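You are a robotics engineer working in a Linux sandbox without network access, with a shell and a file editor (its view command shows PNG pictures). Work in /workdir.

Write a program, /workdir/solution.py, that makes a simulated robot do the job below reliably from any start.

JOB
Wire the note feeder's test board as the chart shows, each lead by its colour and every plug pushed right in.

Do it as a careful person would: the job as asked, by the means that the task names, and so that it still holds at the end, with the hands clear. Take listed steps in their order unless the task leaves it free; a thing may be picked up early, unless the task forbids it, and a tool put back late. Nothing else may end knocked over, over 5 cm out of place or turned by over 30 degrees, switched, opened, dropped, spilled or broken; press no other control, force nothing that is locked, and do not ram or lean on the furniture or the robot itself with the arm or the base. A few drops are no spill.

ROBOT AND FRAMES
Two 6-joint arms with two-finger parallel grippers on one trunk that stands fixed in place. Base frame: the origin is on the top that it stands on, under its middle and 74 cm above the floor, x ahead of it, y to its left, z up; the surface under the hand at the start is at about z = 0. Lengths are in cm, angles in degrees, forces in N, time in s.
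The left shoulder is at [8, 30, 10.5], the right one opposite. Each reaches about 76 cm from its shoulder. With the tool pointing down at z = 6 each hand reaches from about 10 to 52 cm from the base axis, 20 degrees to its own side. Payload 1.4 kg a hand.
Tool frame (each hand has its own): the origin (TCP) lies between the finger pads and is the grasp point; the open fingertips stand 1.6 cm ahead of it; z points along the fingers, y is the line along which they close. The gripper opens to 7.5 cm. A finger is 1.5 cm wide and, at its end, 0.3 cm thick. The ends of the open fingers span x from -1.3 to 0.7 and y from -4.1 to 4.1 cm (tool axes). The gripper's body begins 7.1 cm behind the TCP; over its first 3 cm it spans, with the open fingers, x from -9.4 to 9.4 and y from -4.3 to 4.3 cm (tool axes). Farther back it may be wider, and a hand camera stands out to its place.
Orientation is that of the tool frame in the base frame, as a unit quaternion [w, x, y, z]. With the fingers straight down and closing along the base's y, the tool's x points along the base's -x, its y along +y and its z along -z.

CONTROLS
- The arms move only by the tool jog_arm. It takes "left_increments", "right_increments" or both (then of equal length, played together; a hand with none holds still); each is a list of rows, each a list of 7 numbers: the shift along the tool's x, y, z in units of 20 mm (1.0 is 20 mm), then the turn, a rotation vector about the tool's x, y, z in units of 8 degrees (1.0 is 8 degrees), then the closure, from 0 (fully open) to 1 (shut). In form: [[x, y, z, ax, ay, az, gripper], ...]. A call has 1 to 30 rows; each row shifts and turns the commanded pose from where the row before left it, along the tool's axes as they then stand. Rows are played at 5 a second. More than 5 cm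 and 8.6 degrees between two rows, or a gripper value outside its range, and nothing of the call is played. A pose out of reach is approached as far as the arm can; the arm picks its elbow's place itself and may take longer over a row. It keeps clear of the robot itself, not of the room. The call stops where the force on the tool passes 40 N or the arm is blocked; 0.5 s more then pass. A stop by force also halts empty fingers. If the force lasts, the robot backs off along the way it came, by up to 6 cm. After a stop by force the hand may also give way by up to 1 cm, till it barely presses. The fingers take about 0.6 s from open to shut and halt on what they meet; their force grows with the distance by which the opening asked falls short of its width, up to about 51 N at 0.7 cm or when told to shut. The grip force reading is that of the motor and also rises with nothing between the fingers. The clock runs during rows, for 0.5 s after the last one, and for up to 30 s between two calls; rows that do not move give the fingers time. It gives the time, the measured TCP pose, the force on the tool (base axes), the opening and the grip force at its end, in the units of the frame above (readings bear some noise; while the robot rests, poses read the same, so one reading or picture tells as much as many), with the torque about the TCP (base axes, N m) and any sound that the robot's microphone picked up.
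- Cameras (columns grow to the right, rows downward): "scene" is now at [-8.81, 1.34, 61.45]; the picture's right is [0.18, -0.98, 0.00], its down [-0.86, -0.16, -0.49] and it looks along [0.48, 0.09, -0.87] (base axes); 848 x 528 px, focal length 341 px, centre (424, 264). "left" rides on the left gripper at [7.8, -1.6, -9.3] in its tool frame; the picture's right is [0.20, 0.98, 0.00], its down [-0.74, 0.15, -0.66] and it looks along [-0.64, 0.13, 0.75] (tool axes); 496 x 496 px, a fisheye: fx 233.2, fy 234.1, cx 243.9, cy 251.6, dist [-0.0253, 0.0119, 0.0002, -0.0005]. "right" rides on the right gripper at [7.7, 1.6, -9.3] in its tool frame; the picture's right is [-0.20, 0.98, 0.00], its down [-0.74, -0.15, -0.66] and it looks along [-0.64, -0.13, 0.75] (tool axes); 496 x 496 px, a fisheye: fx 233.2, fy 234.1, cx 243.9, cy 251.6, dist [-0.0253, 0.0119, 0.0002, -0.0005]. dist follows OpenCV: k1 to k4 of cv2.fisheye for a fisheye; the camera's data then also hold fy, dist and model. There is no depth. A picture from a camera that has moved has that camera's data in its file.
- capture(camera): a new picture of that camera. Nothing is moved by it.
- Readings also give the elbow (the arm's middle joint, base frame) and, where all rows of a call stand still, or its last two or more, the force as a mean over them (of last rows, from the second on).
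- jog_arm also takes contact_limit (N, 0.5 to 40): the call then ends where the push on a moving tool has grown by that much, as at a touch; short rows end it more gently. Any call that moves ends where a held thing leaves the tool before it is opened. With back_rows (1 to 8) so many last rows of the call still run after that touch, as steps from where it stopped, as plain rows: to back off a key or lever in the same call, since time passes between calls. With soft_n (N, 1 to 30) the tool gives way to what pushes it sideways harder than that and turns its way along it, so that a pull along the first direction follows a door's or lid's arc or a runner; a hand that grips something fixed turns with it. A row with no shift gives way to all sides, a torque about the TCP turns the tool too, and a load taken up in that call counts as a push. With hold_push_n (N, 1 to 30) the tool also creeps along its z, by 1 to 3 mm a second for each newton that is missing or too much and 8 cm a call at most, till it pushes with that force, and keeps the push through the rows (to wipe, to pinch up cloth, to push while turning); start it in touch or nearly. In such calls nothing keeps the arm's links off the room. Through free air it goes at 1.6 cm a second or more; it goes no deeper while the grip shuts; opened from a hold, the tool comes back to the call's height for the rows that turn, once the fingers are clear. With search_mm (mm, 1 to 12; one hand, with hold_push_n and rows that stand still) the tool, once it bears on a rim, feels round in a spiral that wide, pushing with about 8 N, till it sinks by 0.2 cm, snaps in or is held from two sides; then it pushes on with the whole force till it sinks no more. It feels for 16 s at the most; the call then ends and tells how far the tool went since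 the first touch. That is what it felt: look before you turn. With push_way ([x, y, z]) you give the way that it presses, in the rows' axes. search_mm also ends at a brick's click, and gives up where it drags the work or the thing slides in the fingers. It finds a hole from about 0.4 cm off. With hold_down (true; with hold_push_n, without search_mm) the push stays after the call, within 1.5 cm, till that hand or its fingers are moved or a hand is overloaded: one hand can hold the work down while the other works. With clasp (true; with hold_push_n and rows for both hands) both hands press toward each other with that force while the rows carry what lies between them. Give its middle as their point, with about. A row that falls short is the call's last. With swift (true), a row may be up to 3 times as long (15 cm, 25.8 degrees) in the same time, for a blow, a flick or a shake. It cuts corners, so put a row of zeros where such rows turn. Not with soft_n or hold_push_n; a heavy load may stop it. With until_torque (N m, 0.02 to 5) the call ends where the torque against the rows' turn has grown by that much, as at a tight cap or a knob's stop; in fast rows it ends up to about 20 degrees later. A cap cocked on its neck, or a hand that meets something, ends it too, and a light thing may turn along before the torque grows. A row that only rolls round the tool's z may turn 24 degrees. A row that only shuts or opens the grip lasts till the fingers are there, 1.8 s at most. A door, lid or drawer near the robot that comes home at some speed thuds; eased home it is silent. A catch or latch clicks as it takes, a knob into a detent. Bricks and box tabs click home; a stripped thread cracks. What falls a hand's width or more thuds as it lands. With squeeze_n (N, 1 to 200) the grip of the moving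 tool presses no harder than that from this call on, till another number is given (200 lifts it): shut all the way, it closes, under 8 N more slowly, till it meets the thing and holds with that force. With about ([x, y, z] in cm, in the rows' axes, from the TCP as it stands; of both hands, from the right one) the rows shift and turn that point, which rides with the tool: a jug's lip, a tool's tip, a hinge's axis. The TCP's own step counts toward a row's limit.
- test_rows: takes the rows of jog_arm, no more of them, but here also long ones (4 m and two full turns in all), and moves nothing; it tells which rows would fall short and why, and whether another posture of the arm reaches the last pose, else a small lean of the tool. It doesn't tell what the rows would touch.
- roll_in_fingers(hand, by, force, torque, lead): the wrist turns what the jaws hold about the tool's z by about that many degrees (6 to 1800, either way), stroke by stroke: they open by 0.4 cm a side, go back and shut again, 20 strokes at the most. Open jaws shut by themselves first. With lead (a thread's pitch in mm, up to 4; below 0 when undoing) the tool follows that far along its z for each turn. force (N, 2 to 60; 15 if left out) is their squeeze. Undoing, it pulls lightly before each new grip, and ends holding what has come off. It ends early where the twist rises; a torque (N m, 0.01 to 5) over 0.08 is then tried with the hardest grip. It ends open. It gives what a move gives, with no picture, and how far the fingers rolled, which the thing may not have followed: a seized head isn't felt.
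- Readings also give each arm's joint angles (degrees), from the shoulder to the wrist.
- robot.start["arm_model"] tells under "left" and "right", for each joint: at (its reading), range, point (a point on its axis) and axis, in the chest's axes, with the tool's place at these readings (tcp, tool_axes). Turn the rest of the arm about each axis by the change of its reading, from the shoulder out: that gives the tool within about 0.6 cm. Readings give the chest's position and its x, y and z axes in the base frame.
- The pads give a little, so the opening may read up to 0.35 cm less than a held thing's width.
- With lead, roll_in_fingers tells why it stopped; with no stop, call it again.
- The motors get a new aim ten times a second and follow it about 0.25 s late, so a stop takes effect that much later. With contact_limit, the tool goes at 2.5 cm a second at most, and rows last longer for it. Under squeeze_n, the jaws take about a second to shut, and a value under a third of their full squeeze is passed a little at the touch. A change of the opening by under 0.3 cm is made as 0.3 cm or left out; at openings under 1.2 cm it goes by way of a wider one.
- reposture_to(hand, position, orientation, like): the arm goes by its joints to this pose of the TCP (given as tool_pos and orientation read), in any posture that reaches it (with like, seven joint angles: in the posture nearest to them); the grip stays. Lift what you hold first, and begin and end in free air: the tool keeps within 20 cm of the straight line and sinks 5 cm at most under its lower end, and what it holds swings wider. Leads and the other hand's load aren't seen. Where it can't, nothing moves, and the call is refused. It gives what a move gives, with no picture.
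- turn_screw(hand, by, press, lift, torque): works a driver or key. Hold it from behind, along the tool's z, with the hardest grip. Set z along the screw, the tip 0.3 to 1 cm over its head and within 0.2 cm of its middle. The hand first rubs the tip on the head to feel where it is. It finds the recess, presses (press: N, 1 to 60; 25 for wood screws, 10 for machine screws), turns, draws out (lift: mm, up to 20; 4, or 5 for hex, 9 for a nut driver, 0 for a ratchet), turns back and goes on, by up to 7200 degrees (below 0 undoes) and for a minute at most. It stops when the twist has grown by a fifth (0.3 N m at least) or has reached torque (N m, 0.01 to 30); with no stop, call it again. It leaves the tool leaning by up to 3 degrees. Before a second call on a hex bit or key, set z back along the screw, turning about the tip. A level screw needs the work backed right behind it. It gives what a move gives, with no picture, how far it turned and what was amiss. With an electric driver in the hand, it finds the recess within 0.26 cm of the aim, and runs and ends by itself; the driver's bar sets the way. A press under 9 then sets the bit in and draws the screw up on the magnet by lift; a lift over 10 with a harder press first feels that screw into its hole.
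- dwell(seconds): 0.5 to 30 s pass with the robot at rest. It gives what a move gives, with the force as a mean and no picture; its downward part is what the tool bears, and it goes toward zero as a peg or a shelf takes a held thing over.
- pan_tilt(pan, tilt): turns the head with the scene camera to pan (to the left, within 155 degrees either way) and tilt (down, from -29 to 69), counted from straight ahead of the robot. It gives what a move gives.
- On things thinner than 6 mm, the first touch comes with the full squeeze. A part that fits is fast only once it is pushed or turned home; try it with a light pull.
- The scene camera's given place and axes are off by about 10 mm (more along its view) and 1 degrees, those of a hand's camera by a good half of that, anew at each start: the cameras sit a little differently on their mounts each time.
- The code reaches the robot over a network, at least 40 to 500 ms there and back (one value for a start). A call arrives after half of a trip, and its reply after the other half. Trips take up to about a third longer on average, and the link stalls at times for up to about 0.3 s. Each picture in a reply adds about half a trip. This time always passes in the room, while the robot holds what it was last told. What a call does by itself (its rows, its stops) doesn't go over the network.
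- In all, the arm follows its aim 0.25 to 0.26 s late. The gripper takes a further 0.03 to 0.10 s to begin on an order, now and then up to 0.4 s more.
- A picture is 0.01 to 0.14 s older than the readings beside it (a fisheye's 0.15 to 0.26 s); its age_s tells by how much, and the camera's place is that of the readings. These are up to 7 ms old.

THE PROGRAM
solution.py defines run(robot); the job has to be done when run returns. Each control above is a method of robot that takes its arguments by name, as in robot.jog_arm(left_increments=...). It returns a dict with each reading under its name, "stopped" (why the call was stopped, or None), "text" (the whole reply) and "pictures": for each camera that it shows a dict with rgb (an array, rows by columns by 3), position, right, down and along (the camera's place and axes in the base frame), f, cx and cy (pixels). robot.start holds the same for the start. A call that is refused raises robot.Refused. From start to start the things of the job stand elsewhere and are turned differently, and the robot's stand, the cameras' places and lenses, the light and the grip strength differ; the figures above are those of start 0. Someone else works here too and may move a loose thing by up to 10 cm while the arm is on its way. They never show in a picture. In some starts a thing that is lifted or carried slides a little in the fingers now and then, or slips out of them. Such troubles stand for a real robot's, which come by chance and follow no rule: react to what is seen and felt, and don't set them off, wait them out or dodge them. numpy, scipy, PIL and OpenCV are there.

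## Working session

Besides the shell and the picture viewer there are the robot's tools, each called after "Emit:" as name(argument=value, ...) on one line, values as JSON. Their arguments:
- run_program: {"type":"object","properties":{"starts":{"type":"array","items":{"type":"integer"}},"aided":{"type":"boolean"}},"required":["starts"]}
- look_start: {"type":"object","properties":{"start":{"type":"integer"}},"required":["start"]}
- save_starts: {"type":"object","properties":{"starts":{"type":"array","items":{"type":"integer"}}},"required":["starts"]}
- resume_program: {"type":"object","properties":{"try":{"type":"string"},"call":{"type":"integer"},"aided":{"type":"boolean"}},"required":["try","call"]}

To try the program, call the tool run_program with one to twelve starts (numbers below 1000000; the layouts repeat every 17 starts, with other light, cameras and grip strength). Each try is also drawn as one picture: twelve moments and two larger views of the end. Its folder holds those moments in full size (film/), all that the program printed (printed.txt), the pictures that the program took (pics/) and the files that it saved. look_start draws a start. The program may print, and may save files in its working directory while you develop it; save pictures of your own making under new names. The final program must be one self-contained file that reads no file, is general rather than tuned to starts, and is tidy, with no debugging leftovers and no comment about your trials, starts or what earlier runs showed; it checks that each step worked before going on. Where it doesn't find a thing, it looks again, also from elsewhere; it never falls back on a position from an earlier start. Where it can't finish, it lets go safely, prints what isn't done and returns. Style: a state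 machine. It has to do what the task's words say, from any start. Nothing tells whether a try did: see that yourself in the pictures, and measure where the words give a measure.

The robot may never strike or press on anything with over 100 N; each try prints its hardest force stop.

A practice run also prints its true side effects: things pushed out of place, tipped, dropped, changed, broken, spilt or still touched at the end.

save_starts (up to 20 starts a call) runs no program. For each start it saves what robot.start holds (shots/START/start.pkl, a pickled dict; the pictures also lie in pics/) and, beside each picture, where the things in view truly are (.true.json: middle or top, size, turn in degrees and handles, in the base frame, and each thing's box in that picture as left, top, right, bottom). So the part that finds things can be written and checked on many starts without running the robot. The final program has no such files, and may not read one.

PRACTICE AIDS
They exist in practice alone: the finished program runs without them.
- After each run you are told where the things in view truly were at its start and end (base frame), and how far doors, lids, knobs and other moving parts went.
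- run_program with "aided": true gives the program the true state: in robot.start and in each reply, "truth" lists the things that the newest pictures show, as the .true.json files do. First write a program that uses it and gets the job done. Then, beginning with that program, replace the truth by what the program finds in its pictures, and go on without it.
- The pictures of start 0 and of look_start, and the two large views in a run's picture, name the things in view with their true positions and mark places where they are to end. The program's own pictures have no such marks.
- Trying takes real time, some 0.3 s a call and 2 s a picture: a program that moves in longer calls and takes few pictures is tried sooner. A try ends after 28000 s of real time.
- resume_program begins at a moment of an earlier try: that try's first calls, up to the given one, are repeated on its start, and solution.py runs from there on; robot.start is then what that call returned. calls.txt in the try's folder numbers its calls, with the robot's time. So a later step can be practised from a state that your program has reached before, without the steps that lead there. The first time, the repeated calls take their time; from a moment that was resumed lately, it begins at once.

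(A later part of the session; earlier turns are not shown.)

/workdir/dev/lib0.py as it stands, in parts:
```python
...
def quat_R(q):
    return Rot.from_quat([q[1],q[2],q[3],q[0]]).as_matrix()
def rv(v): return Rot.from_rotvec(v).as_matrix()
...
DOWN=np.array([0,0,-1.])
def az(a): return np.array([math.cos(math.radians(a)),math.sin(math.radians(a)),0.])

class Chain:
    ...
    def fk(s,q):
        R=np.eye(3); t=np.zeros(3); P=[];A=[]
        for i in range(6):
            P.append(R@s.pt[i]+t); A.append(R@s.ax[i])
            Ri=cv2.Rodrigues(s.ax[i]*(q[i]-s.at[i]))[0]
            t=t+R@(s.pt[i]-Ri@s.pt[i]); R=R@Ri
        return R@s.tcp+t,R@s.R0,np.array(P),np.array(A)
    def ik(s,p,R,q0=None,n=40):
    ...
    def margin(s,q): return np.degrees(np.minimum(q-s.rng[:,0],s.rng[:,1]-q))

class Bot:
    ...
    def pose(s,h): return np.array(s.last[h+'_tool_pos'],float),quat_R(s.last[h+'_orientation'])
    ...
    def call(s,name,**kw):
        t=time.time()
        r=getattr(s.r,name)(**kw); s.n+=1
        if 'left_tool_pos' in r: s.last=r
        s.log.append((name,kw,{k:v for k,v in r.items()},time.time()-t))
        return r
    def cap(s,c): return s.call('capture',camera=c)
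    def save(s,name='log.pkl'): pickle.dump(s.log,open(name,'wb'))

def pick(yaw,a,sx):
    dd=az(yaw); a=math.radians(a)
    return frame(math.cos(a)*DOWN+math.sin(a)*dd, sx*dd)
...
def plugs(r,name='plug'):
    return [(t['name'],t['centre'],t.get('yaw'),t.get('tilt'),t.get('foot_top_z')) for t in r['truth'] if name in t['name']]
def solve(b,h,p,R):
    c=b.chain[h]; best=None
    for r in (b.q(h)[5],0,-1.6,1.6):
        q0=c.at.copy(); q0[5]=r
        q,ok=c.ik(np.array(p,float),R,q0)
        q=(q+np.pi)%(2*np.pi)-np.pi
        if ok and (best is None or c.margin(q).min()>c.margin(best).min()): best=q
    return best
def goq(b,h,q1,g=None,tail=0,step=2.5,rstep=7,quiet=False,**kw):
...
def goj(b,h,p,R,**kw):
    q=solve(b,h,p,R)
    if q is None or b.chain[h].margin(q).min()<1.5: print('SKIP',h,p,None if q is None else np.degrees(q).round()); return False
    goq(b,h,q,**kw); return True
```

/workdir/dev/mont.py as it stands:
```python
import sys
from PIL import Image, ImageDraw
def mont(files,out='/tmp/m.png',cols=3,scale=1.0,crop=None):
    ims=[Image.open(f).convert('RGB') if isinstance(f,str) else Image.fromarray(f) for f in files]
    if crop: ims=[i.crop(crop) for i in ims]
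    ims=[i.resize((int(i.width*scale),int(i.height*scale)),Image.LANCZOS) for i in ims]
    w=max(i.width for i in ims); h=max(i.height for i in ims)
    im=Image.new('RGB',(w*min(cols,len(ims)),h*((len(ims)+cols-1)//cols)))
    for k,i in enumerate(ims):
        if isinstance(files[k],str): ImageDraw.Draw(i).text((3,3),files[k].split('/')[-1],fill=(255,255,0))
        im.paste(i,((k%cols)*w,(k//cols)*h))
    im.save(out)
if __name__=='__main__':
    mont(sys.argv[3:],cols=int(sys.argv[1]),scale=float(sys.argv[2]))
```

View /tmp/m.png

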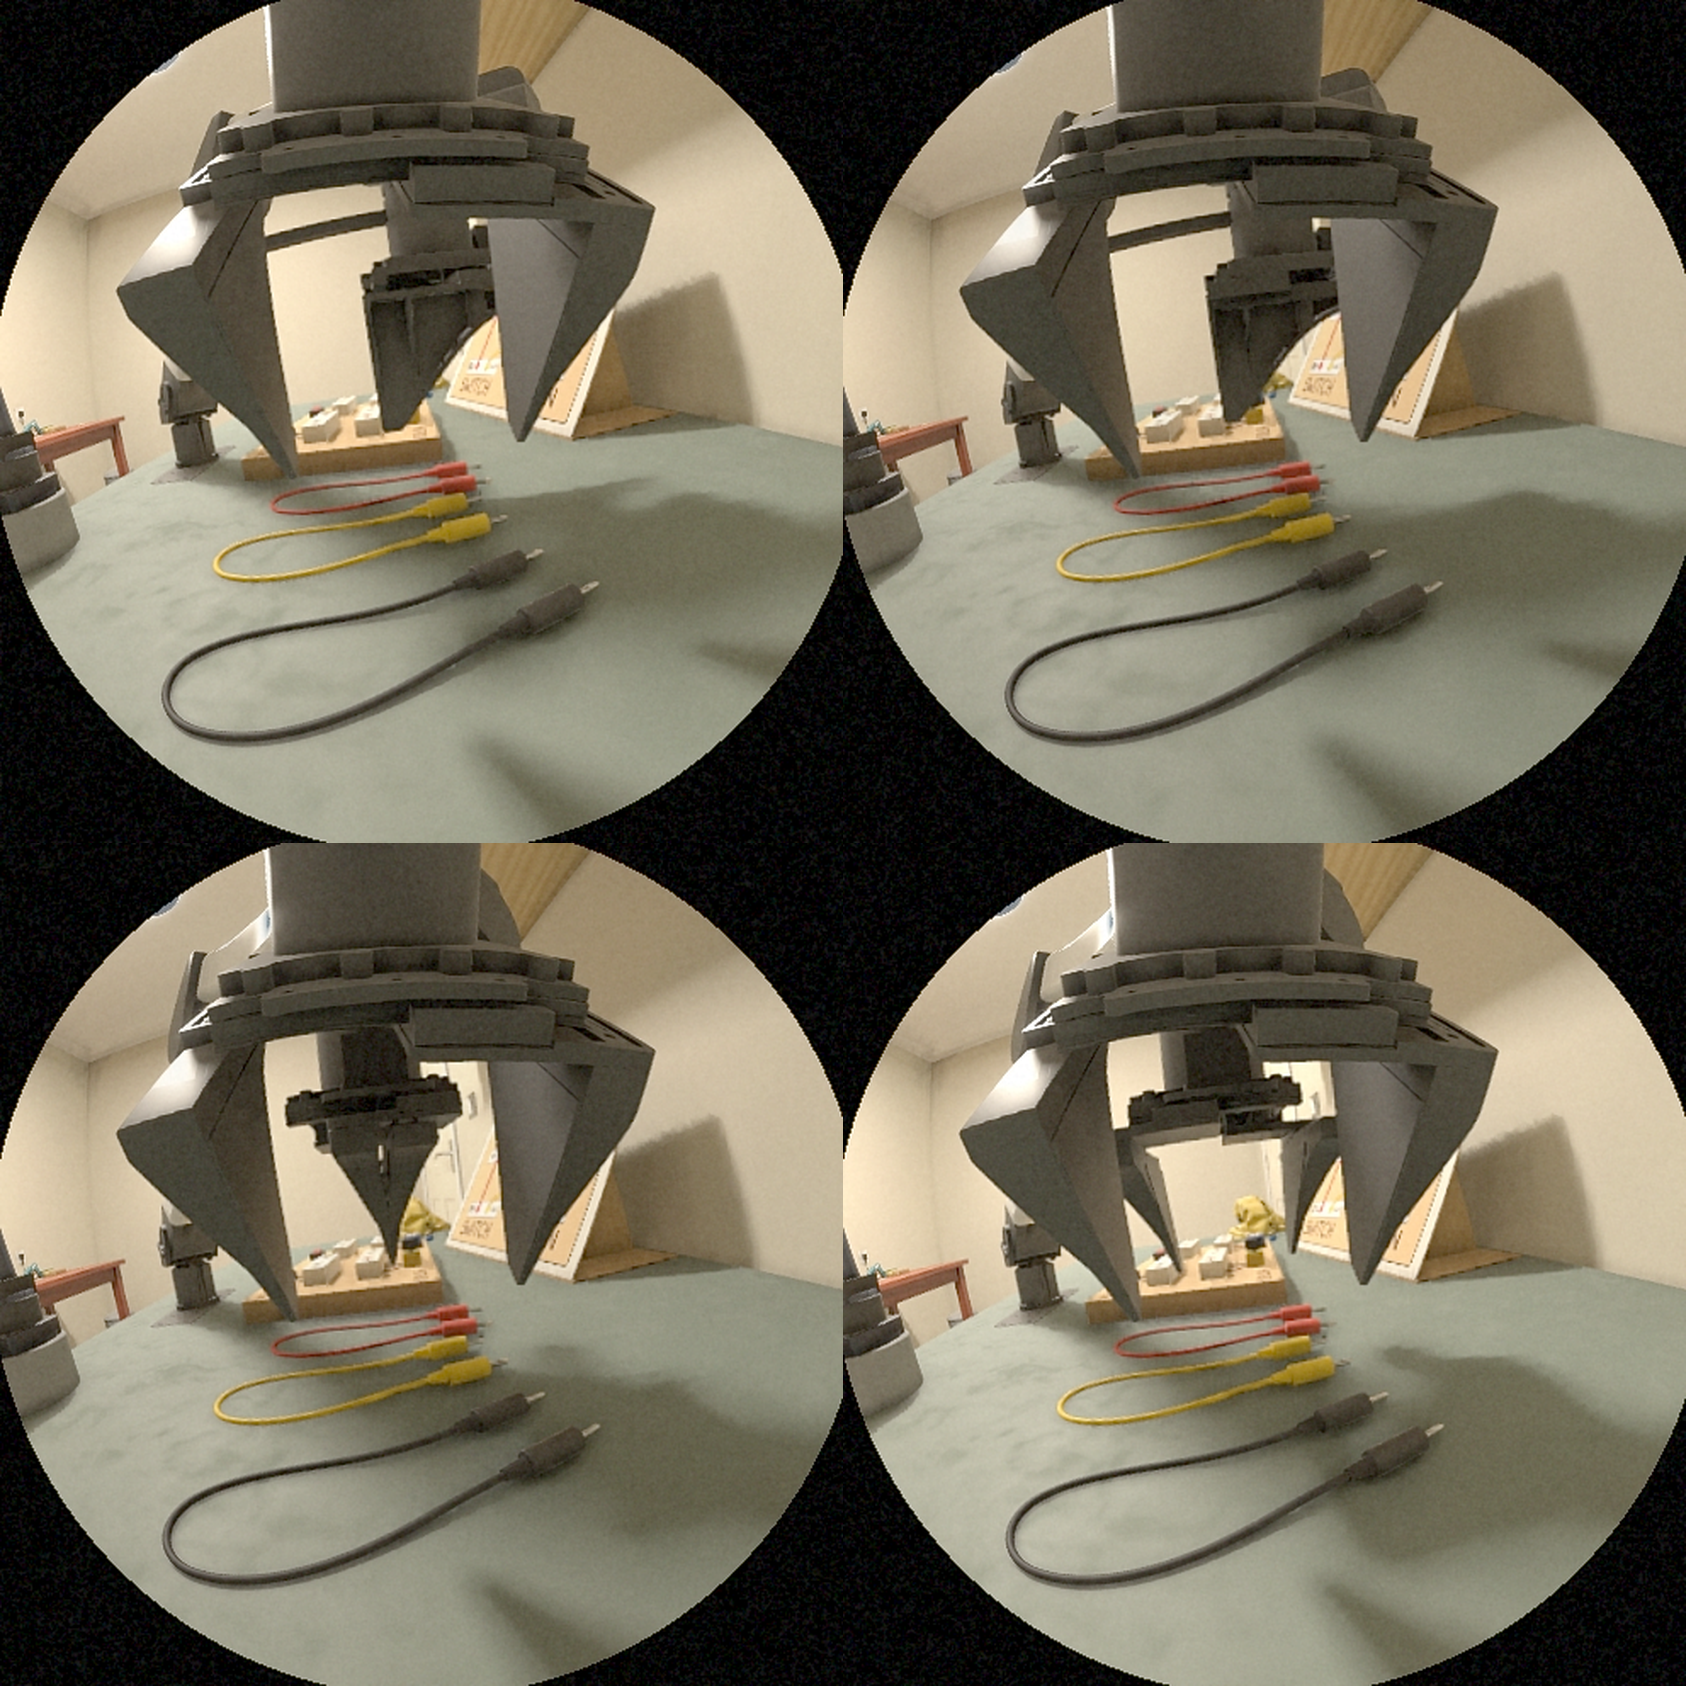

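View /tmp/z.png

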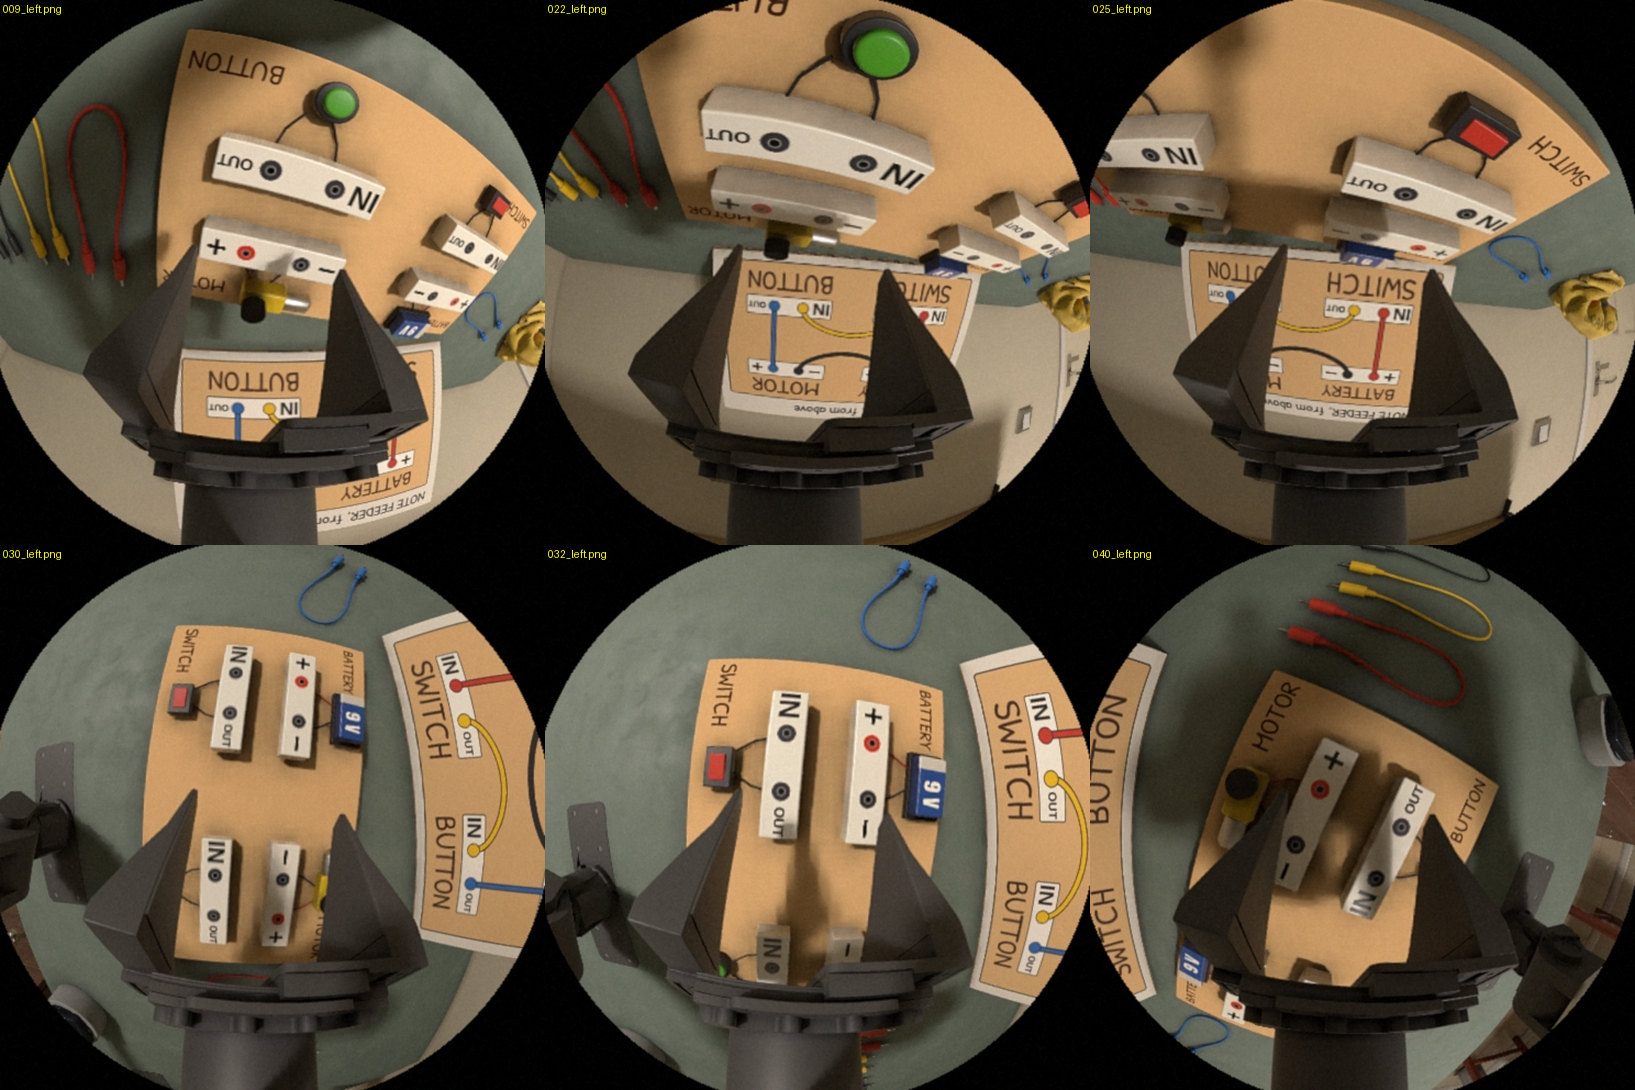

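```bash
cd /workdir/dev && cat > cam.py <<'EOF'
from lib0 import *
class Cam:
    def __init__(s,d):
        s.rgb=d['rgb']; s.p=np.array(d['position'],float)
        s.R=Rot.from_matrix(np.column_stack([d['right'],d['down'],d['along']])).as_matrix()
        s.f=np.array([d['f'],d.get('fy',d['f'])]); s.c=np.array([d['cx'],d['cy']])
        s.k=np.array(d['dist']) if d.get('model')=='fisheye' else None
    def projc(s,Q):
        Q=np.asarray(Q,float)
        if s.k is None: return Q[...,:2]/np.maximum(Q[...,2:],1e-3)*s.f+s.c
        r=np.maximum(np.hypot(Q[...,0],Q[...,1]),1e-9); t=np.arctan2(r,Q[...,2]); t2=t*t
        td=t*(1+t2*(s.k[0]+t2*(s.k[1]+t2*(s.k[2]+t2*s.k[3]))))
        return Q[...,:2]*(td/r)[...,None]*s.f+s.c
    def proj(s,P): return s.projc((np.asarray(P,float)-s.p)@s.R)
    def rayc(s,uv):
        m=(np.asarray(uv,float)-s.c)/s.f
        if s.k is None:
            v=np.concatenate([m,np.ones(m.shape[:-1]+(1,))],-1); return v/np.linalg.norm(v,axis=-1,keepdims=True)
        td=np.maximum(np.linalg.norm(m,axis=-1),1e-9); t=td.copy()
        for _ in range(6):
            t2=t*t; t=td/(1+t2*(s.k[0]+t2*(s.k[1]+t2*(s.k[2]+t2*s.k[3]))))
        return np.concatenate([m*(np.sin(t)/td)[...,None],np.cos(t)[...,None]],-1)
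    def ray(s,uv): return s.rayc(uv)@s.R.T
    def hit(s,uv,z):
        v=s.ray(uv); return s.p+v*((z-s.p[2])/v[...,2])[...,None]
    def sample(s,P,img=None):
        uv=s.proj(P).astype(np.float32)
        return cv2.remap(s.rgb if img is None else img,uv[...,0],uv[...,1],cv2.INTER_LINEAR)
def load(run): return pickle.load(open(f'/workdir/runs/{run}/log.pkl','rb'))
def shots(L,camera='left'):
    out=[]; last=None
    for n,kw,r,t in L:
        if 'left_tool_pos' in r: last=r
        if n=='capture' and kw['camera']==camera: out.append((Cam(r['pictures'][camera]),last,r))
    return out
EOF
cat > b1.py <<'EOF'
from cam import *
from mont import mont
S=shots(load('004_start2'))
U=az(-97);V=az(-7);O=np.array([30.6,32.2,0])
u,v=np.meshgrid(np.arange(-20,20,0.05),np.arange(12,-12,-0.05))
ims=[]
for i in (0,1,10,11,13,3):
    c=S[i][0]
    im=c.sample(O+u[...,None]*U+v[...,None]*V+[0,0,4.3]).copy()
    for a in range(-20,21,5): cv2.line(im,(int((a+20)*20),0),(int((a+20)*20),480),(0,255,255),1)
    for a in range(-10,11,5): cv2.line(im,(0,int((12-a)*20)),(800,int((12-a)*20)),(0,255,255),1)
    ims.append(im)
mont(ims,cols=2)
EOF
python3 b1.py
```

```text
(no output)
```

View /tmp/m.png

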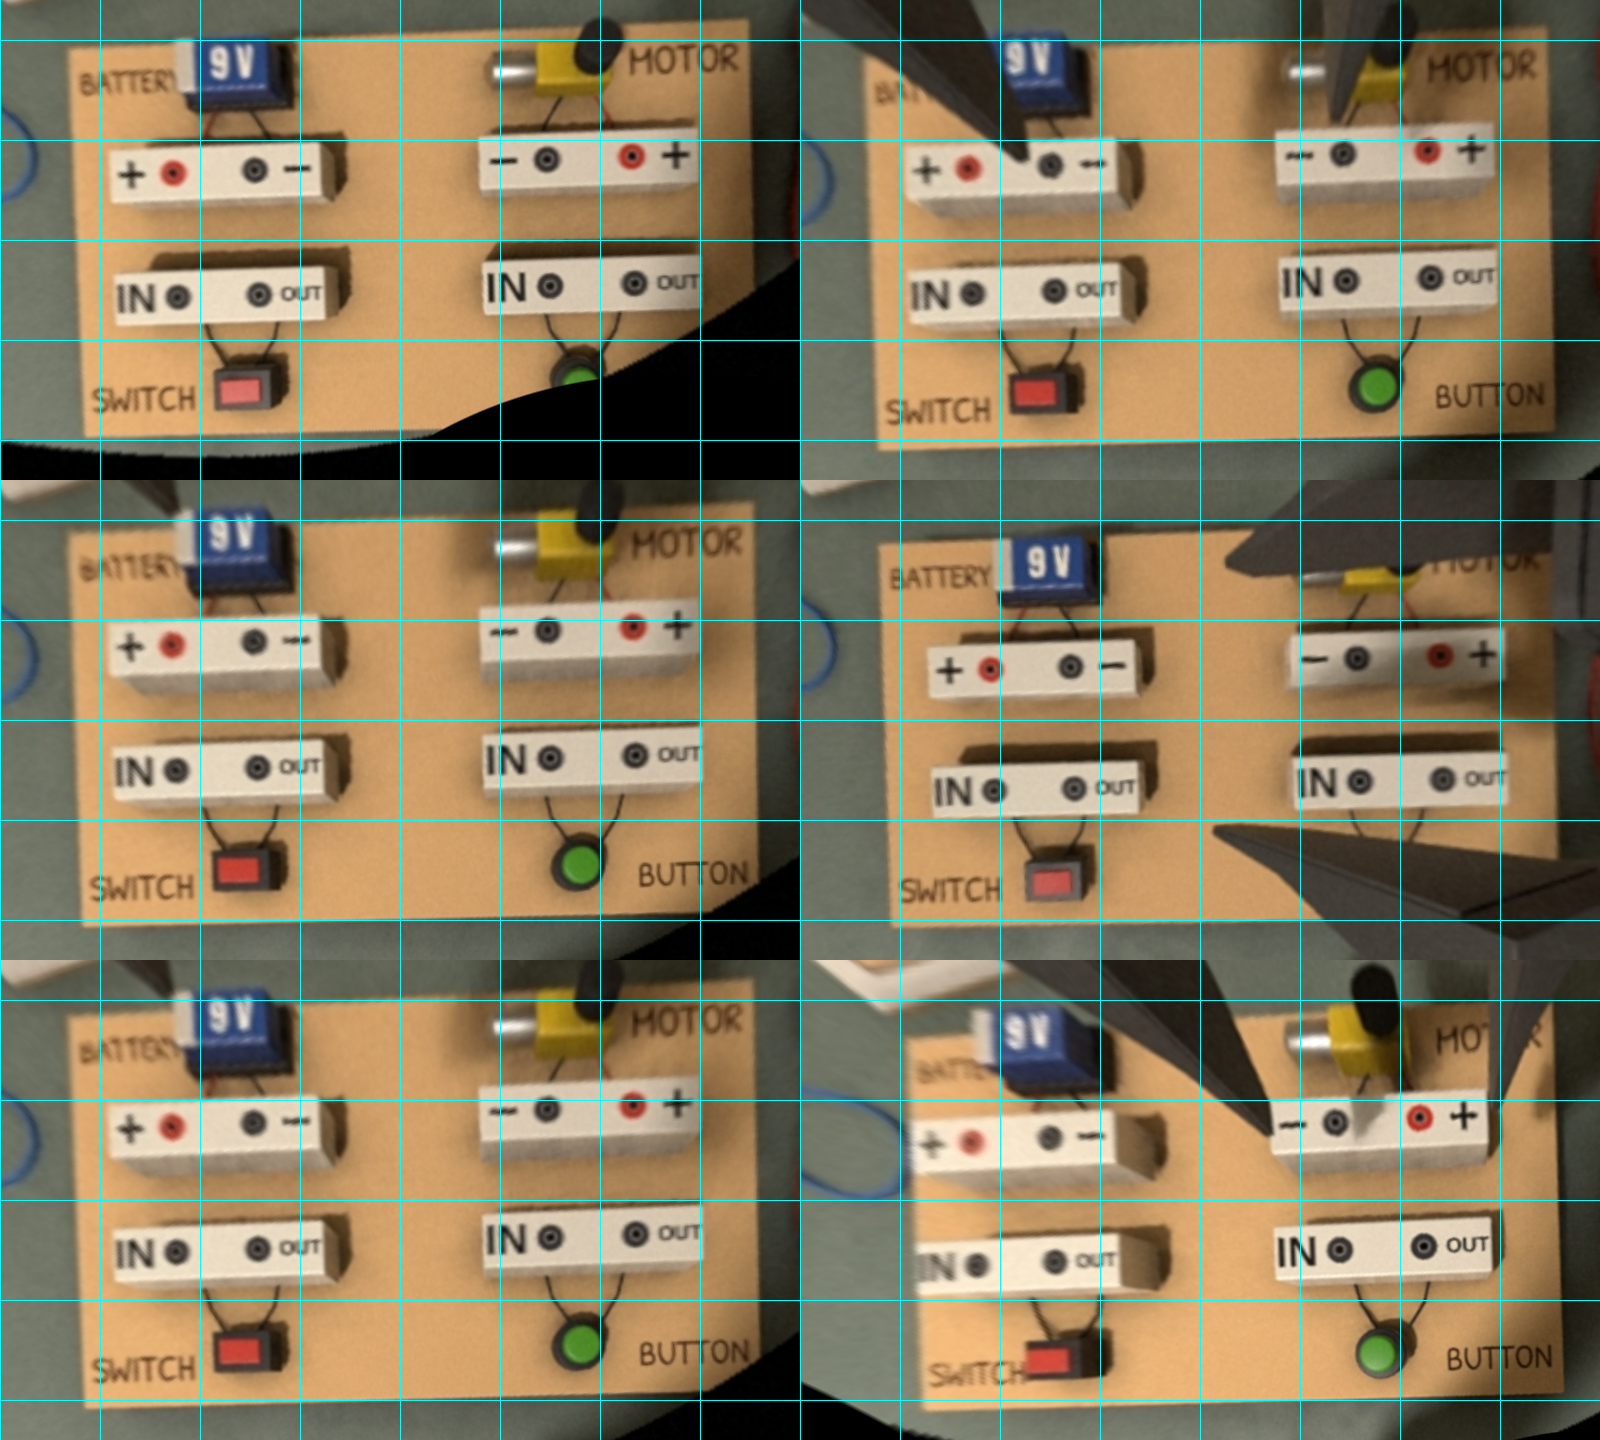

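```bash
cd /workdir/dev && cat > b2.py <<'EOF'
from cam import *
from scipy.optimize import least_squares
from scipy import ndimage as ndi
S=shots(load('004_start2'))
U=az(-97);V=az(-7);O=np.array([30.6,32.2,0]); RB=np.column_stack([U,V,[0,0,1]])
SOCK=np.array([[u,v,4.5] for v in (3,-3) for u in (-11,-7,7,11)])
def ring(c,P,win=1.6,res=0.04):
    g=np.arange(-win-1,win+1+1e-6,res); a,b=np.meshgrid(g,g)
    im=c.sample(P+a[...,None]*U+b[...,None]*V)[...,1].astype(np.float32)
    t=np.arange(-1,1+1e-6,res)*0.92; t=np.arange(-22,23)*res; r=np.hypot(*np.meshgrid(t,t))
    T=np.clip((r-0.62)/0.12+0.5,0,1).astype(np.float32)
    m=cv2.matchTemplate(im,T,cv2.TM_CCOEFF_NORMED)
    j,i=np.unravel_index(m.argmax(),m.shape)
    if min(i,j)==0 or max(i,j)>=m.shape[0]-1: return None,0
    di=(m[j,i-1]-m[j,i+1])/(2*(m[j,i-1]+m[j,i+1]-2*m[j,i])); dj=(m[j-1,i]-m[j+1,i])/(2*(m[j-1,i]+m[j+1,i]-2*m[j,i]))
    return c.proj(P+(g[22]+(i+di)*res)*U+(g[22]+(j+dj)*res)*V),m.max()
def edges(c,z):
    out=[]
    for side,(ax,val) in enumerate([(0,-18),(0,18),(1,-10.5),(1,10.5)]):
        for t in (np.arange(-9,9.1,3) if ax==0 else [-17,-15,-3,-1,1,3,15,17]):
            s=np.arange(-1.2,1.2,0.02)*np.sign(val)
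            B=np.zeros((5,len(s),3)); B[...,ax]=val+s; B[...,1-ax]=t+np.linspace(-.2,.2,5)[:,None]; B[...,2]=z
            P=O+B@RB.T
            if ((c.p-O)@RB)[ax]*np.sign(val)>abs(val)-1: continue
            im=c.sample(P).astype(float).mean(0)
            if im.max(1).min()<25: continue
            f=im[:,0]; lo=f[-10:].mean(); hi=f[:10].mean()
            if hi-lo<50 or im[:10,0].mean()<im[:10,2].mean()*1.5 or im[-10:,1].mean()<im[-10:,0].mean()*0.98: continue
            d=-ndi.gaussian_filter1d(f,3,order=1); k=d[8:-8].argmax()+8
            out.append((ax,val,c.proj(P[2,k])))
    return out
views=[k for k in range(len(S)) if k!=17]
cams=[S[k][0] for k in views]; rep=[(c.p.copy(),c.R.copy()) for c in cams]
par=np.array([11,7,3,4.5,2.0,0,0])
def socks(par): return np.array([[u+par[5],v+par[6],par[3]] for v in (par[2],-par[2]) for u in (-par[0],-par[1],par[1],par[0])])
for it in range(3):
    obs=[];eobs=[]
    for c in cams:
        o=[]
        for k,s in enumerate(socks(par)):
            uv,sc=ring(c,O+RB@s,1.6 if it==0 else 0.3)
            if sc>0.8: o.append((k,uv))
        obs.append(o); eobs.append(edges(c,par[4]) if it else [])
    def res(x):
        par=x[:7]; out=[]
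        for n,c in enumerate(cams):
            d=x[7+6*n:13+6*n]; c.p=rep[n][0]+d[:3]; c.R=rv(np.radians(d[3:]))@rep[n][1]
            for k,uv in obs[n]: out+=list(c.proj(O+RB@socks(par)[k])-uv)
            for ax,val,uv in eobs[n]:
                P=c.hit(uv,par[4]); out.append((((P-O)@RB)[ax]-val)*233/np.linalg.norm(P-c.p))
            out+=list(d*0.05)
        out.append((par[4]-2)*3)
        if it==0: out+=list((par-[11,7,3,4.5,2,0,0])*5)
        return np.array(out)
    x=least_squares(res,np.r_[par,np.zeros(6*len(cams))] if it==0 else x,loss='soft_l1',f_scale=0.5).x; r=res(x); par=x[:7]
    print(par.round(3),np.sqrt(np.mean(r**2)),np.median(np.abs(r)))
out=[]
for n,c in enumerate(cams):
    last=S[views[n]][1]; Rt=quat_R(last['left_orientation']); d=x[7+6*n:13+6*n]
    tcp=np.array(last['left_tool_pos']); true_tcp=c.p+c.R@rep[n][1].T@(tcp-rep[n][0])
    print(views[n],len(obs[n]),len(eobs[n]),'cam d',d[:3].round(2),'rot',d[3:].round(1),'| tool',(Rt.T@d[:3]).round(2),(Rt.T@d[3:]).round(1),'tcp d',(true_tcp-tcp).round(2),last['left_joint angles'])
    out.append((len(obs[n]),last,c.p,c.R,rep[n]))
pickle.dump(out,open('cal_s2.pkl','wb'))
EOF
python3 b2.py
```

```text
[10.995  7.01   3.003  4.502  2.    -0.     0.   ] 0.06027060338227999 0.032754817902713285
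[11.012  7.019  3.008  4.065  2.008  0.021  0.016] 0.19611500797709772 0.05759156217649626
[11.023  7.025  3.012  4.033  2.008  0.014  0.032] 0.31219339966139664 0.05719427925180298
0 8 16 cam d [-0.34 -0.13 -1.11] rot [ 1.4  0.6 -1.7] | tool [ 0.43 -0.12  1.08] [-1.2  0.6  1.8] tcp d [-0.38 -0.17 -1.16] [-1.6, 12.5, 0.0, 82.6, 80.0, 89.5, -1.4]
1 8 15 cam d [-0.37  0.01 -1.14] rot [ 1.   0.3 -1.6] | tool [0.38 0.02 1.14] [-1.   0.3  1.6] tcp d [-0.38 -0.03 -1.15] [-2.1, -0.9, 0.0, 98.0, 82.7, 89.6, -1.7]
2 8 15 cam d [-0.27  0.15 -1.17] rot [ 1.7  0.1 -1.5] | tool [0.41 0.08 1.14] [-1.5  0.5  1.6] tcp d [-0.3   0.18 -1.21] [16.9, 4.6, 0.0, 99.3, 70.5, 89.7, 1.9]
3 8 17 cam d [-0.35  0.02 -1.16] rot [ 1.6  0.2 -1.9] | tool [0.36 0.03 1.16] [-1.6  0.3  1.9] tcp d [-0.34  0.03 -1.15] [15.9, 5.1, 0.0, 104.9, 69.5, 89.7, 15.1]
4 7 15 cam d [-0.36 -0.2  -1.07] rot [ 0.8  1.  -1.7] | tool [ 0.49 -0.11  1.02] [-0.9  0.7  1.8] tcp d [-0.4  -0.3  -1.15] [-20.0, 5.8, 0.0, 99.1, 69.8, 90.1, -4.6]
5 8 7 cam d [-0.43  0.04 -1.04] rot [ 0.6  0.8 -1.2] | tool [0.44 0.04 1.04] [-0.6  0.7  1.2] tcp d [-0.51 -0.01 -1.12] [-19.7, 6.1, 0.0, 104.1, 69.2, 90.1, -18.8]
6 4 11 cam d [-0.37 -0.2  -1.41] rot [ 0.8  1.8 -1.1] | tool [0.97 0.27 1.08] [-1.2 -0.1  1.9] tcp d [-0.29 -0.18 -1.33] [-14.6, -13.3, 0.0, 120.6, 55.3, 113.8, 51.3]
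7 4 8 cam d [-0.01  0.12 -1.16] rot [ 1.8 -0.2 -0.7] | tool [0.67 0.06 0.96] [-0.6  1.5  1.2] tcp d [-0.11  0.17 -1.42] [4.9, -16.2, 0.0, 122.8, 55.3, 66.3, -50.5]
8 8 8 cam d [-0.08  0.18 -1.48] rot [ 2.3  0.3 -0.8] | tool [0.9  0.19 1.17] [-1.5  0.3  1.9] tcp d [-0.07  0.16 -1.47] [18.0, -27.1, 0.0, 134.6, 39.3, 99.5, 14.5]
9 6 5 cam d [-0.14 -0.19 -1.37] rot [ 1.4  0.9 -0.7] | tool [ 0.89 -0.2   1.05] [-0.7  0.9  1.4] tcp d [-0.17 -0.26 -1.52] [-23.3, -25.9, 0.0, 134.2, 39.3, 77.3, -19.4]
10 8 18 cam d [-0.35  0.05 -1.15] rot [ 1.4  0.6 -1.4] | tool [0.56 0.06 1.07] [-1.1  0.6  1.6] tcp d [-0.4   0.01 -1.21] [-2.6, -6.3, 0.0, 99.5, 76.2, 89.0, -2.9]
11 8 20 cam d [ 0.5  0.2 -0.6] rot [ 1.3  0.4 -1.4] | tool [-0.11  0.45  0.66] [-0.3  1.2  1.6] tcp d [ 0.38  0.44 -0.64] [28.7, -1.2, 0.0, 114.5, 78.2, 122.3, -66.8]
12 5 12 cam d [ 0.45  0.1  -0.65] rot [ 1.2  1.  -1.7] | tool [-0.22  0.43  0.63] [-0.   1.   2.1] tcp d [ 0.2   0.31 -0.7 ] [13.3, -6.7, 0.0, 129.4, 60.0, 124.3, -85.8]
13 8 19 cam d [-0.35  0.02 -1.17] rot [ 1.6  0.6 -1.6] | tool [ 0.55 -0.    1.09] [-1.3  0.6  1.9] tcp d [-0.38 -0.03 -1.22] [-1.9, -6.1, 0.0, 99.7, 76.2, 90.3, -2.7]
14 6 3 cam d [-0.13 -1.09 -1.12] rot [ 0.7 -0.1 -2.1] | tool [0.25 0.33 1.51] [-1.  -0.6  1.9] tcp d [-0.06 -0.89 -1.11] [-32.5, 1.6, 0.0, 111.9, 80.4, 58.5, 62.6]
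15 5 11 cam d [-0.03 -0.98 -1.29] rot [ 1.1  0.3 -1.5] | tool [0.06 0.19 1.61] [-1.  -1.2  1.2] tcp d [-0.07 -0.7  -1.26] [-13.0, -6.9, 0.0, 129.8, 59.4, 55.5, 86.4]
16 8 18 cam d [-0.35  0.03 -1.18] rot [ 1.3  0.6 -1.3] | tool [0.55 0.05 1.1 ] [-1.1  0.6  1.5] tcp d [-0.4   0.01 -1.24] [-2.3, -6.0, 0.0, 100.0, 76.0, 89.1, -1.5]
18 8 11 cam d [-0.16  0.1  -1.43] rot [ 2.2  0.4 -1.1] | tool [0.84 0.1  1.17] [-1.4  0.4  2.1] tcp d [-0.15  0.05 -1.44] [17.2, -22.8, 0.0, 126.1, 48.3, 98.8, 15.1]
19 8 12 cam d [-0.12  0.18 -1.44] rot [ 2.2  0.5 -0.9] | tool [0.82 0.16 1.19] [-1.4  0.4  1.9] tcp d [-0.12  0.16 -1.46] [18.2, -24.3, 0.0, 125.5, 50.6, 100.8, 17.6]
20 8 13 cam d [-0.15  0.16 -1.49] rot [ 2.3  0.4 -0.8] | tool [0.88 0.12 1.21] [-1.6  0.1  1.9] tcp d [-0.13  0.16 -1.45] [20.0, -25.7, 0.0, 123.6, 54.0, 104.1, 20.8]
21 8 12 cam d [-0.13  0.12 -1.4 ] rot [ 2.3  0.4 -1. ] | tool [0.84 0.1  1.14] [-1.4  0.2  2.1] tcp d [-0.12  0.07 -1.39] [19.2, -24.9, 0.0, 124.1, 52.0, 102.5, 18.8]
22 8 11 cam d [-0.12  0.09 -1.43] rot [ 2.3  0.3 -1. ] | tool [0.83 0.09 1.17] [-1.5  0.3  2. ] tcp d [-0.11  0.05 -1.42] [17.3, -23.8, 0.0, 126.0, 48.4, 98.8, 15.3]
23 8 9 cam d [-0.14  0.05 -1.43] rot [ 2.2  0.2 -1. ] | tool [0.83 0.08 1.17] [-1.4  0.3  2. ] tcp d [-0.14  0.02 -1.43] [15.8, -22.0, 0.0, 127.6, 45.2, 95.9, 12.4]
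24 8 10 cam d [-0.12  0.11 -1.46] rot [ 2.2  0.3 -0.9] | tool [0.82 0.12 1.21] [-1.5  0.4  1.8] tcp d [-0.13  0.11 -1.47] [16.5, -22.1, 0.0, 127.6, 46.2, 97.0, 13.6]
```

```bash
cd /workdir/dev && cat > b3.py <<'EOF'
from cam import *
from scipy.optimize import least_squares
D=[d for d in pickle.load(open('cal_s2.pkl','rb')) if d[0]>=5]
st=pickle.load(open('../shots/2/start.pkl','rb'))
C=Chain(st['arm_model']['left'],np.array(st['chest position']))
Q=[C.ik(np.array(d[1]['left_tool_pos']),quat_R(d[1]['left_orientation']),np.radians(np.array(d[1]['left_joint angles'])[[0,1,3,4,5,6]]))[0] for d in D]
MP=np.array([7.75,-1.6,-9.32]); MR=Rot.from_matrix(np.column_stack([[.2025,.979,0],np.cross([-.643,.133,.754],[.2025,.979,0]),[-.643,.133,.754]])).as_matrix()
def torque(q):
    t,R,P,A=C.fk(q); ms=[((P[1]+P[2])/2,1.3,2),((P[2]+P[3])/2,1.0,3),(P[3],0.4,3),(P[4],.4,4),(t-12*R[:,2],1.0,6)]
    return np.array([sum(m*9.81*np.dot(np.cross((c-P[i])/100,DOWN),A[i]) for c,m,k in ms if k>i) for i in range(6)])
T=[torque(q) for q in Q]
def model(x,q,tq,mode):
    dq=np.zeros(6)
    if 'o' in mode: dq+=np.radians(x[6:12])
    if 'g' in mode: dq+=np.radians(x[12:18])*tq
    t,R,_,_=C.fk(q+dq)
    if 'b' in mode: t=rv(np.radians(x[21:24]))@(t-[30,30,5])+[30,30,5]+x[18:21]; R=rv(np.radians(x[21:24]))@R
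    return t+R@(MP+x[:3]),R@rv(np.radians(x[3:6]))@MR,t,R
for mode in ('','b','o','og','ob','ogb'):
    def res(x):
        out=[]
        for d,q,tq in zip(D,Q,T):
            p,R,_,_=model(x,q,tq,mode); out+=list(p-d[2])+list(15*Rot.from_matrix(R@d[3].T).as_rotvec())
        return np.r_[out,x*0.02]
    x=least_squares(res,np.zeros(24)).x; r=res(x)[:-24].reshape(-1,6)
    print(mode,'rms pos',r[:,:3].std(0).round(3),'rot',np.degrees(r[:,3:].std(0)/15).round(2),'\n   mount',x[:6].round(2),'off',x[6:12].round(2),'g',x[12:18].round(2),'b',x[18:].round(2))
EOF
python3 b3.py; python3 - <<'EOF'
import sys; sys.path.insert(0,'/workdir/dev')
from mont import mont
import numpy as np
from PIL import Image
def L(f,g=0.6): 
    a=np.array(Image.open(f).convert('RGB'))/255.; return (a**g*255).astype(np.uint8)
mont([L(f'/workdir/shots/{s}/pics/000_left.png') for s in range(12)],cols=4,scale=1.1,crop=(50,180,430,496))
EOF
```

```text
 rms pos [0.183 0.257 0.175] rot [0.5  0.31 0.19] 
   mount [ 0.51  0.09  1.14 -1.15  0.36  1.83] off [0. 0. 0. 0. 0. 0.] g [0. 0. 0. 0. 0. 0.] b [0. 0. 0. 0. 0. 0.]
b rms pos [0.042 0.086 0.1  ] rot [0.35 0.24 0.2 ] 
   mount [ 0.45  0.31  0.37 -0.56  0.12  1.67] off [ 0.  0. -0.  0.  0. -0.] g [ 0. -0. -0. -0.  0.  0.] b [ 0.02 -0.07 -0.84  0.8   0.29  0.07]
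o rms pos [0.107 0.078 0.088] rot [0.23 0.27 0.15] 
   mount [ 0.39 -0.03  0.59 -0.21 -0.29  0.53] off [ 0.77  0.58  1.1  -0.79  1.18 -0.54] g [0. 0. 0. 0. 0. 0.] b [0. 0. 0. 0. 0. 0.]
og rms pos [0.109 0.065 0.054] rot [0.24 0.25 0.15] 
   mount [ 0.31 -0.03  0.68 -0.2  -0.32  0.52] off [ 0.8   0.55 -2.15 -0.53  1.18 -0.52] g [-0.   -0.02  0.55 -0.25  0.08  0.39] b [0. 0. 0. 0. 0. 0.]
ob rms pos [0.03  0.041 0.029] rot [0.11 0.15 0.15] 
   mount [ 0.32  0.04  0.41 -0.24 -0.16  0.78] off [ 0.15  0.09  0.18  0.85  0.93 -0.8 ] g [ 0. -0. -0. -0.  0.  0.] b [ 0.36 -0.28 -0.73  0.11 -0.44 -0.03]
ogb rms pos [0.027 0.038 0.024] rot [0.08 0.12 0.15] 
   mount [ 0.37  0.04  0.39 -0.19  0.11  0.78] off [ 0.15  0.15  0.86  0.63  0.98 -0.8 ] g [ 0.    0.02 -0.09  0.37  0.75 -0.18] b [ 0.49 -0.29 -0.55  0.09 -0.83 -0.03]
```

View /tmp/m.png

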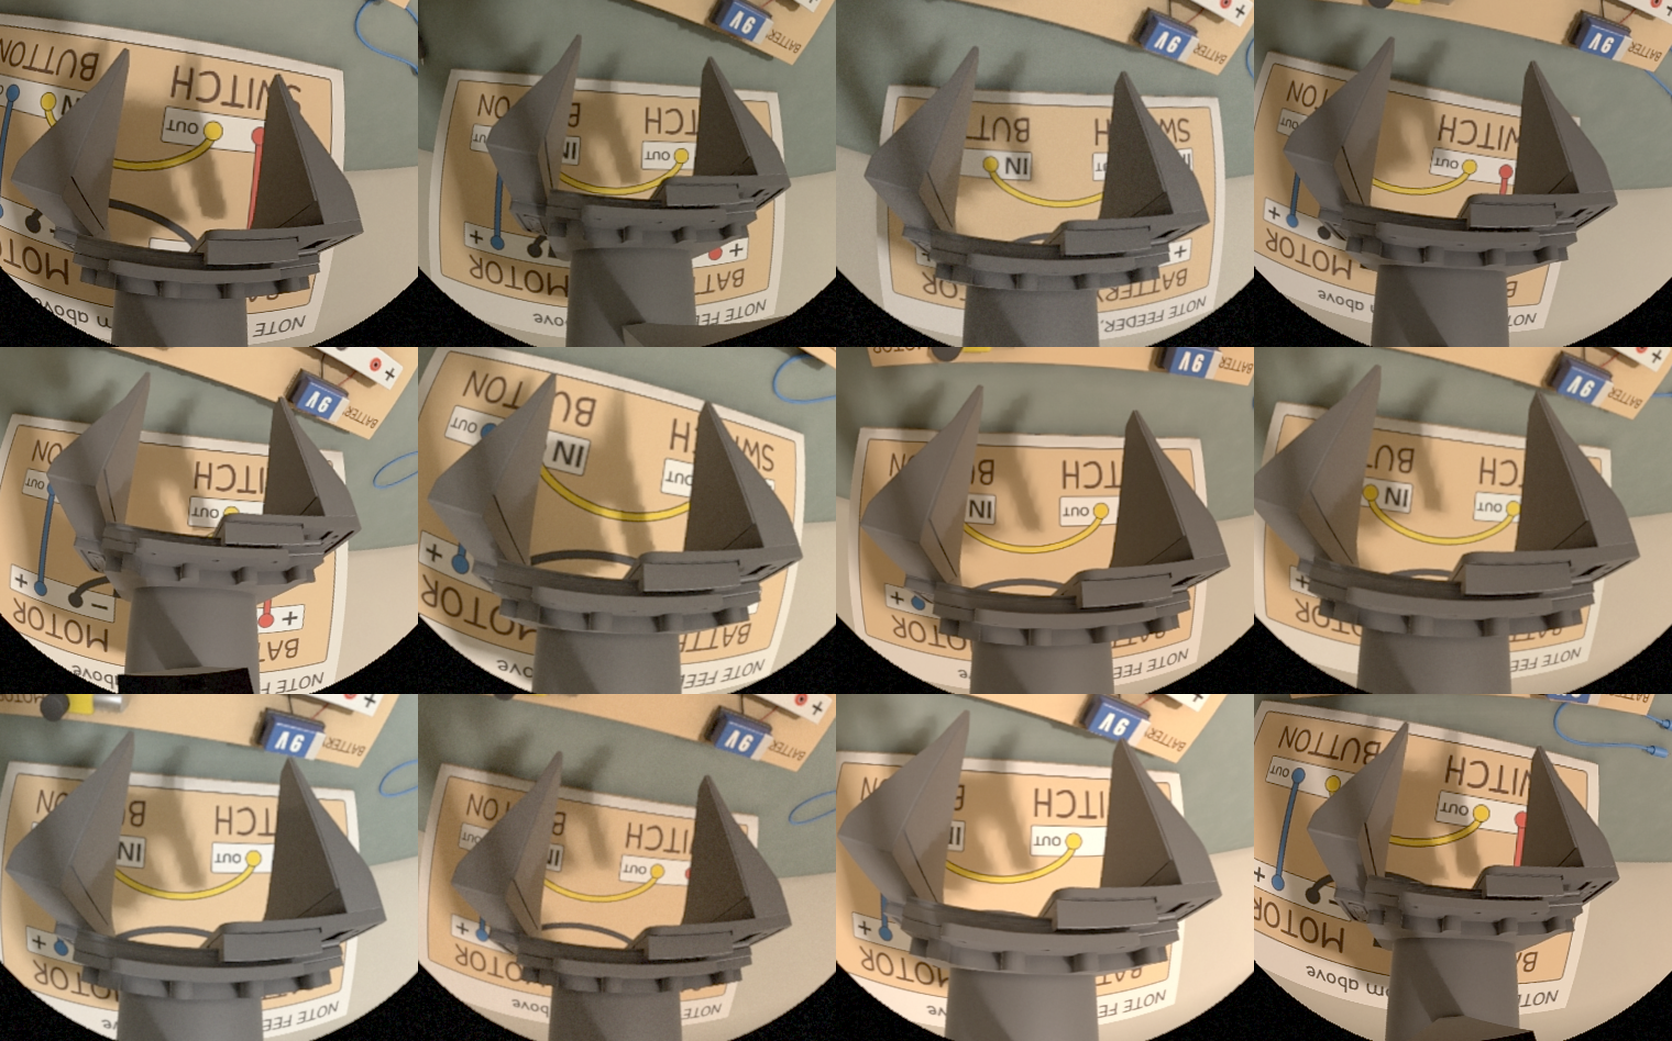

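```bash
cd /workdir/dev && cat > cal2.py <<'EOF'
CAL=dict(mount=np.array([0.32,0.04,0.41,-0.24,-0.16,0.78]),off=np.radians([0.15,0.09,0.18,0.85,0.93,-0.8]),b=np.array([0.36,-0.28,-0.73,0.11,-0.44,-0.03]))
def true_fk(b,q):
    t,R,_,_=b.chain['left'].fk(q+CAL['off']); Rb=rv(np.radians(CAL['b'][3:]))
    return Rb@(t-[30,30,5])+[30,30,5]+CAL['b'][:3],Rb@R
def true_ik(b,p,R):
    Rb=rv(np.radians(CAL['b'][3:]))
    q=solve(b,'left',Rb.T@(np.array(p)-CAL['b'][:3]-[30,30,5])+[30,30,5],Rb.T@R)
    if q is None or b.chain['left'].margin(q-CAL['off']).min()<1.5: raise RuntimeError(f'unreachable {p} {None if q is None else np.degrees(q).round()}')
    return q-CAL['off']
def qm(b,h='left'): return b.chain[h].ik(*b.pose(h),b.q(h))[0]
def here(b): return true_fk(b,qm(b))
def mv(b,p,R,fine=0,**kw):
    q=true_ik(b,p,R); qc=q.copy()
    goq(b,'left',qc,quiet=True,**kw)
    kw.pop('tail',None)
    for i in range(fine):
        if np.linalg.norm(here(b)[0]-p)<0.08: break
        qc=qc+(q-qm(b)); goq(b,'left',qc,quiet=True,**kw)
    t,Rt=here(b)
    print('mv',b.n,np.round(p,2),'err',(t-p).round(2),np.degrees(Rot.from_matrix(Rt@R.T).as_rotvec()).round(1),'F',b.last['left_force'],'w',b.last['left_width'],b.last['left_grasp_force'],b.last['stopped'])
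def grip(b,g,n=1,**kw):
    b.grip['left']=g; b.call('jog_arm',left_increments=[[0,0,0,0,0,0,g]]*n,**kw); print('grip',g,b.last['left_width'],b.last['left_grasp_force'])
def look(b,*cs,name='yellow'):
    for c in cs: r=b.cap(c)
    print('   ',plugs(r,name))
EOF
cat > e4.py <<'EOF'
def run(robot):
  b=Bot(robot)
  try:
    goj(b,'right',(33,-22,9),pick(90,40,-1))
    mv(b,(34,10,12),pick(0,10,-1))
    P=np.array([36.9,-3.4,0]); yaw=2
    R=pick(yaw,0,-1)
    mv(b,P+[0,0,5],R,g=0.62,fine=1); look(b,'left')
    mv(b,P+[0,0,1.85],R,fine=3); look(b,'left','right')
    grip(b,1,squeeze_n=30); look(b,'left','right')
    mv(b,P+[-2,0,7],R); look(b,'left','right')
    mv(b,P+[-5,2,12],R); look(b,'left','right')
    mv(b,P+[-5,2,20],pick(-30,30,-1)); look(b,'left','right','scene')
    mv(b,P+[-5,2,28],pick(-30,40,-1)); look(b,'left','right','scene')
    mv(b,P+[-5,2,38],pick(-30,70,-1)); look(b,'left','right','scene')
    b.call('dwell',seconds=3); look(b,'right','scene')
    mv(b,P+[-5,2,28],pick(-30,40,-1)); look(b,'right')
    mv(b,P+[-8,2,20],pick(-30,30,-1)); look(b,'right')
    mv(b,P+[-12,2,10],pick(-30,0,-1)); look(b,'right')
    mv(b,P+[-18,4,2.1],pick(-60,0,-1)); look(b,'right','scene')
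    grip(b,0.6); mv(b,P+[-18,4,8],pick(-60,0,-1)); look(b,'left','right','scene')
  finally:
    b.save()
EOF
cat lib0.py cal2.py e4.py > ../solution.py
```

```text
(no output)
```

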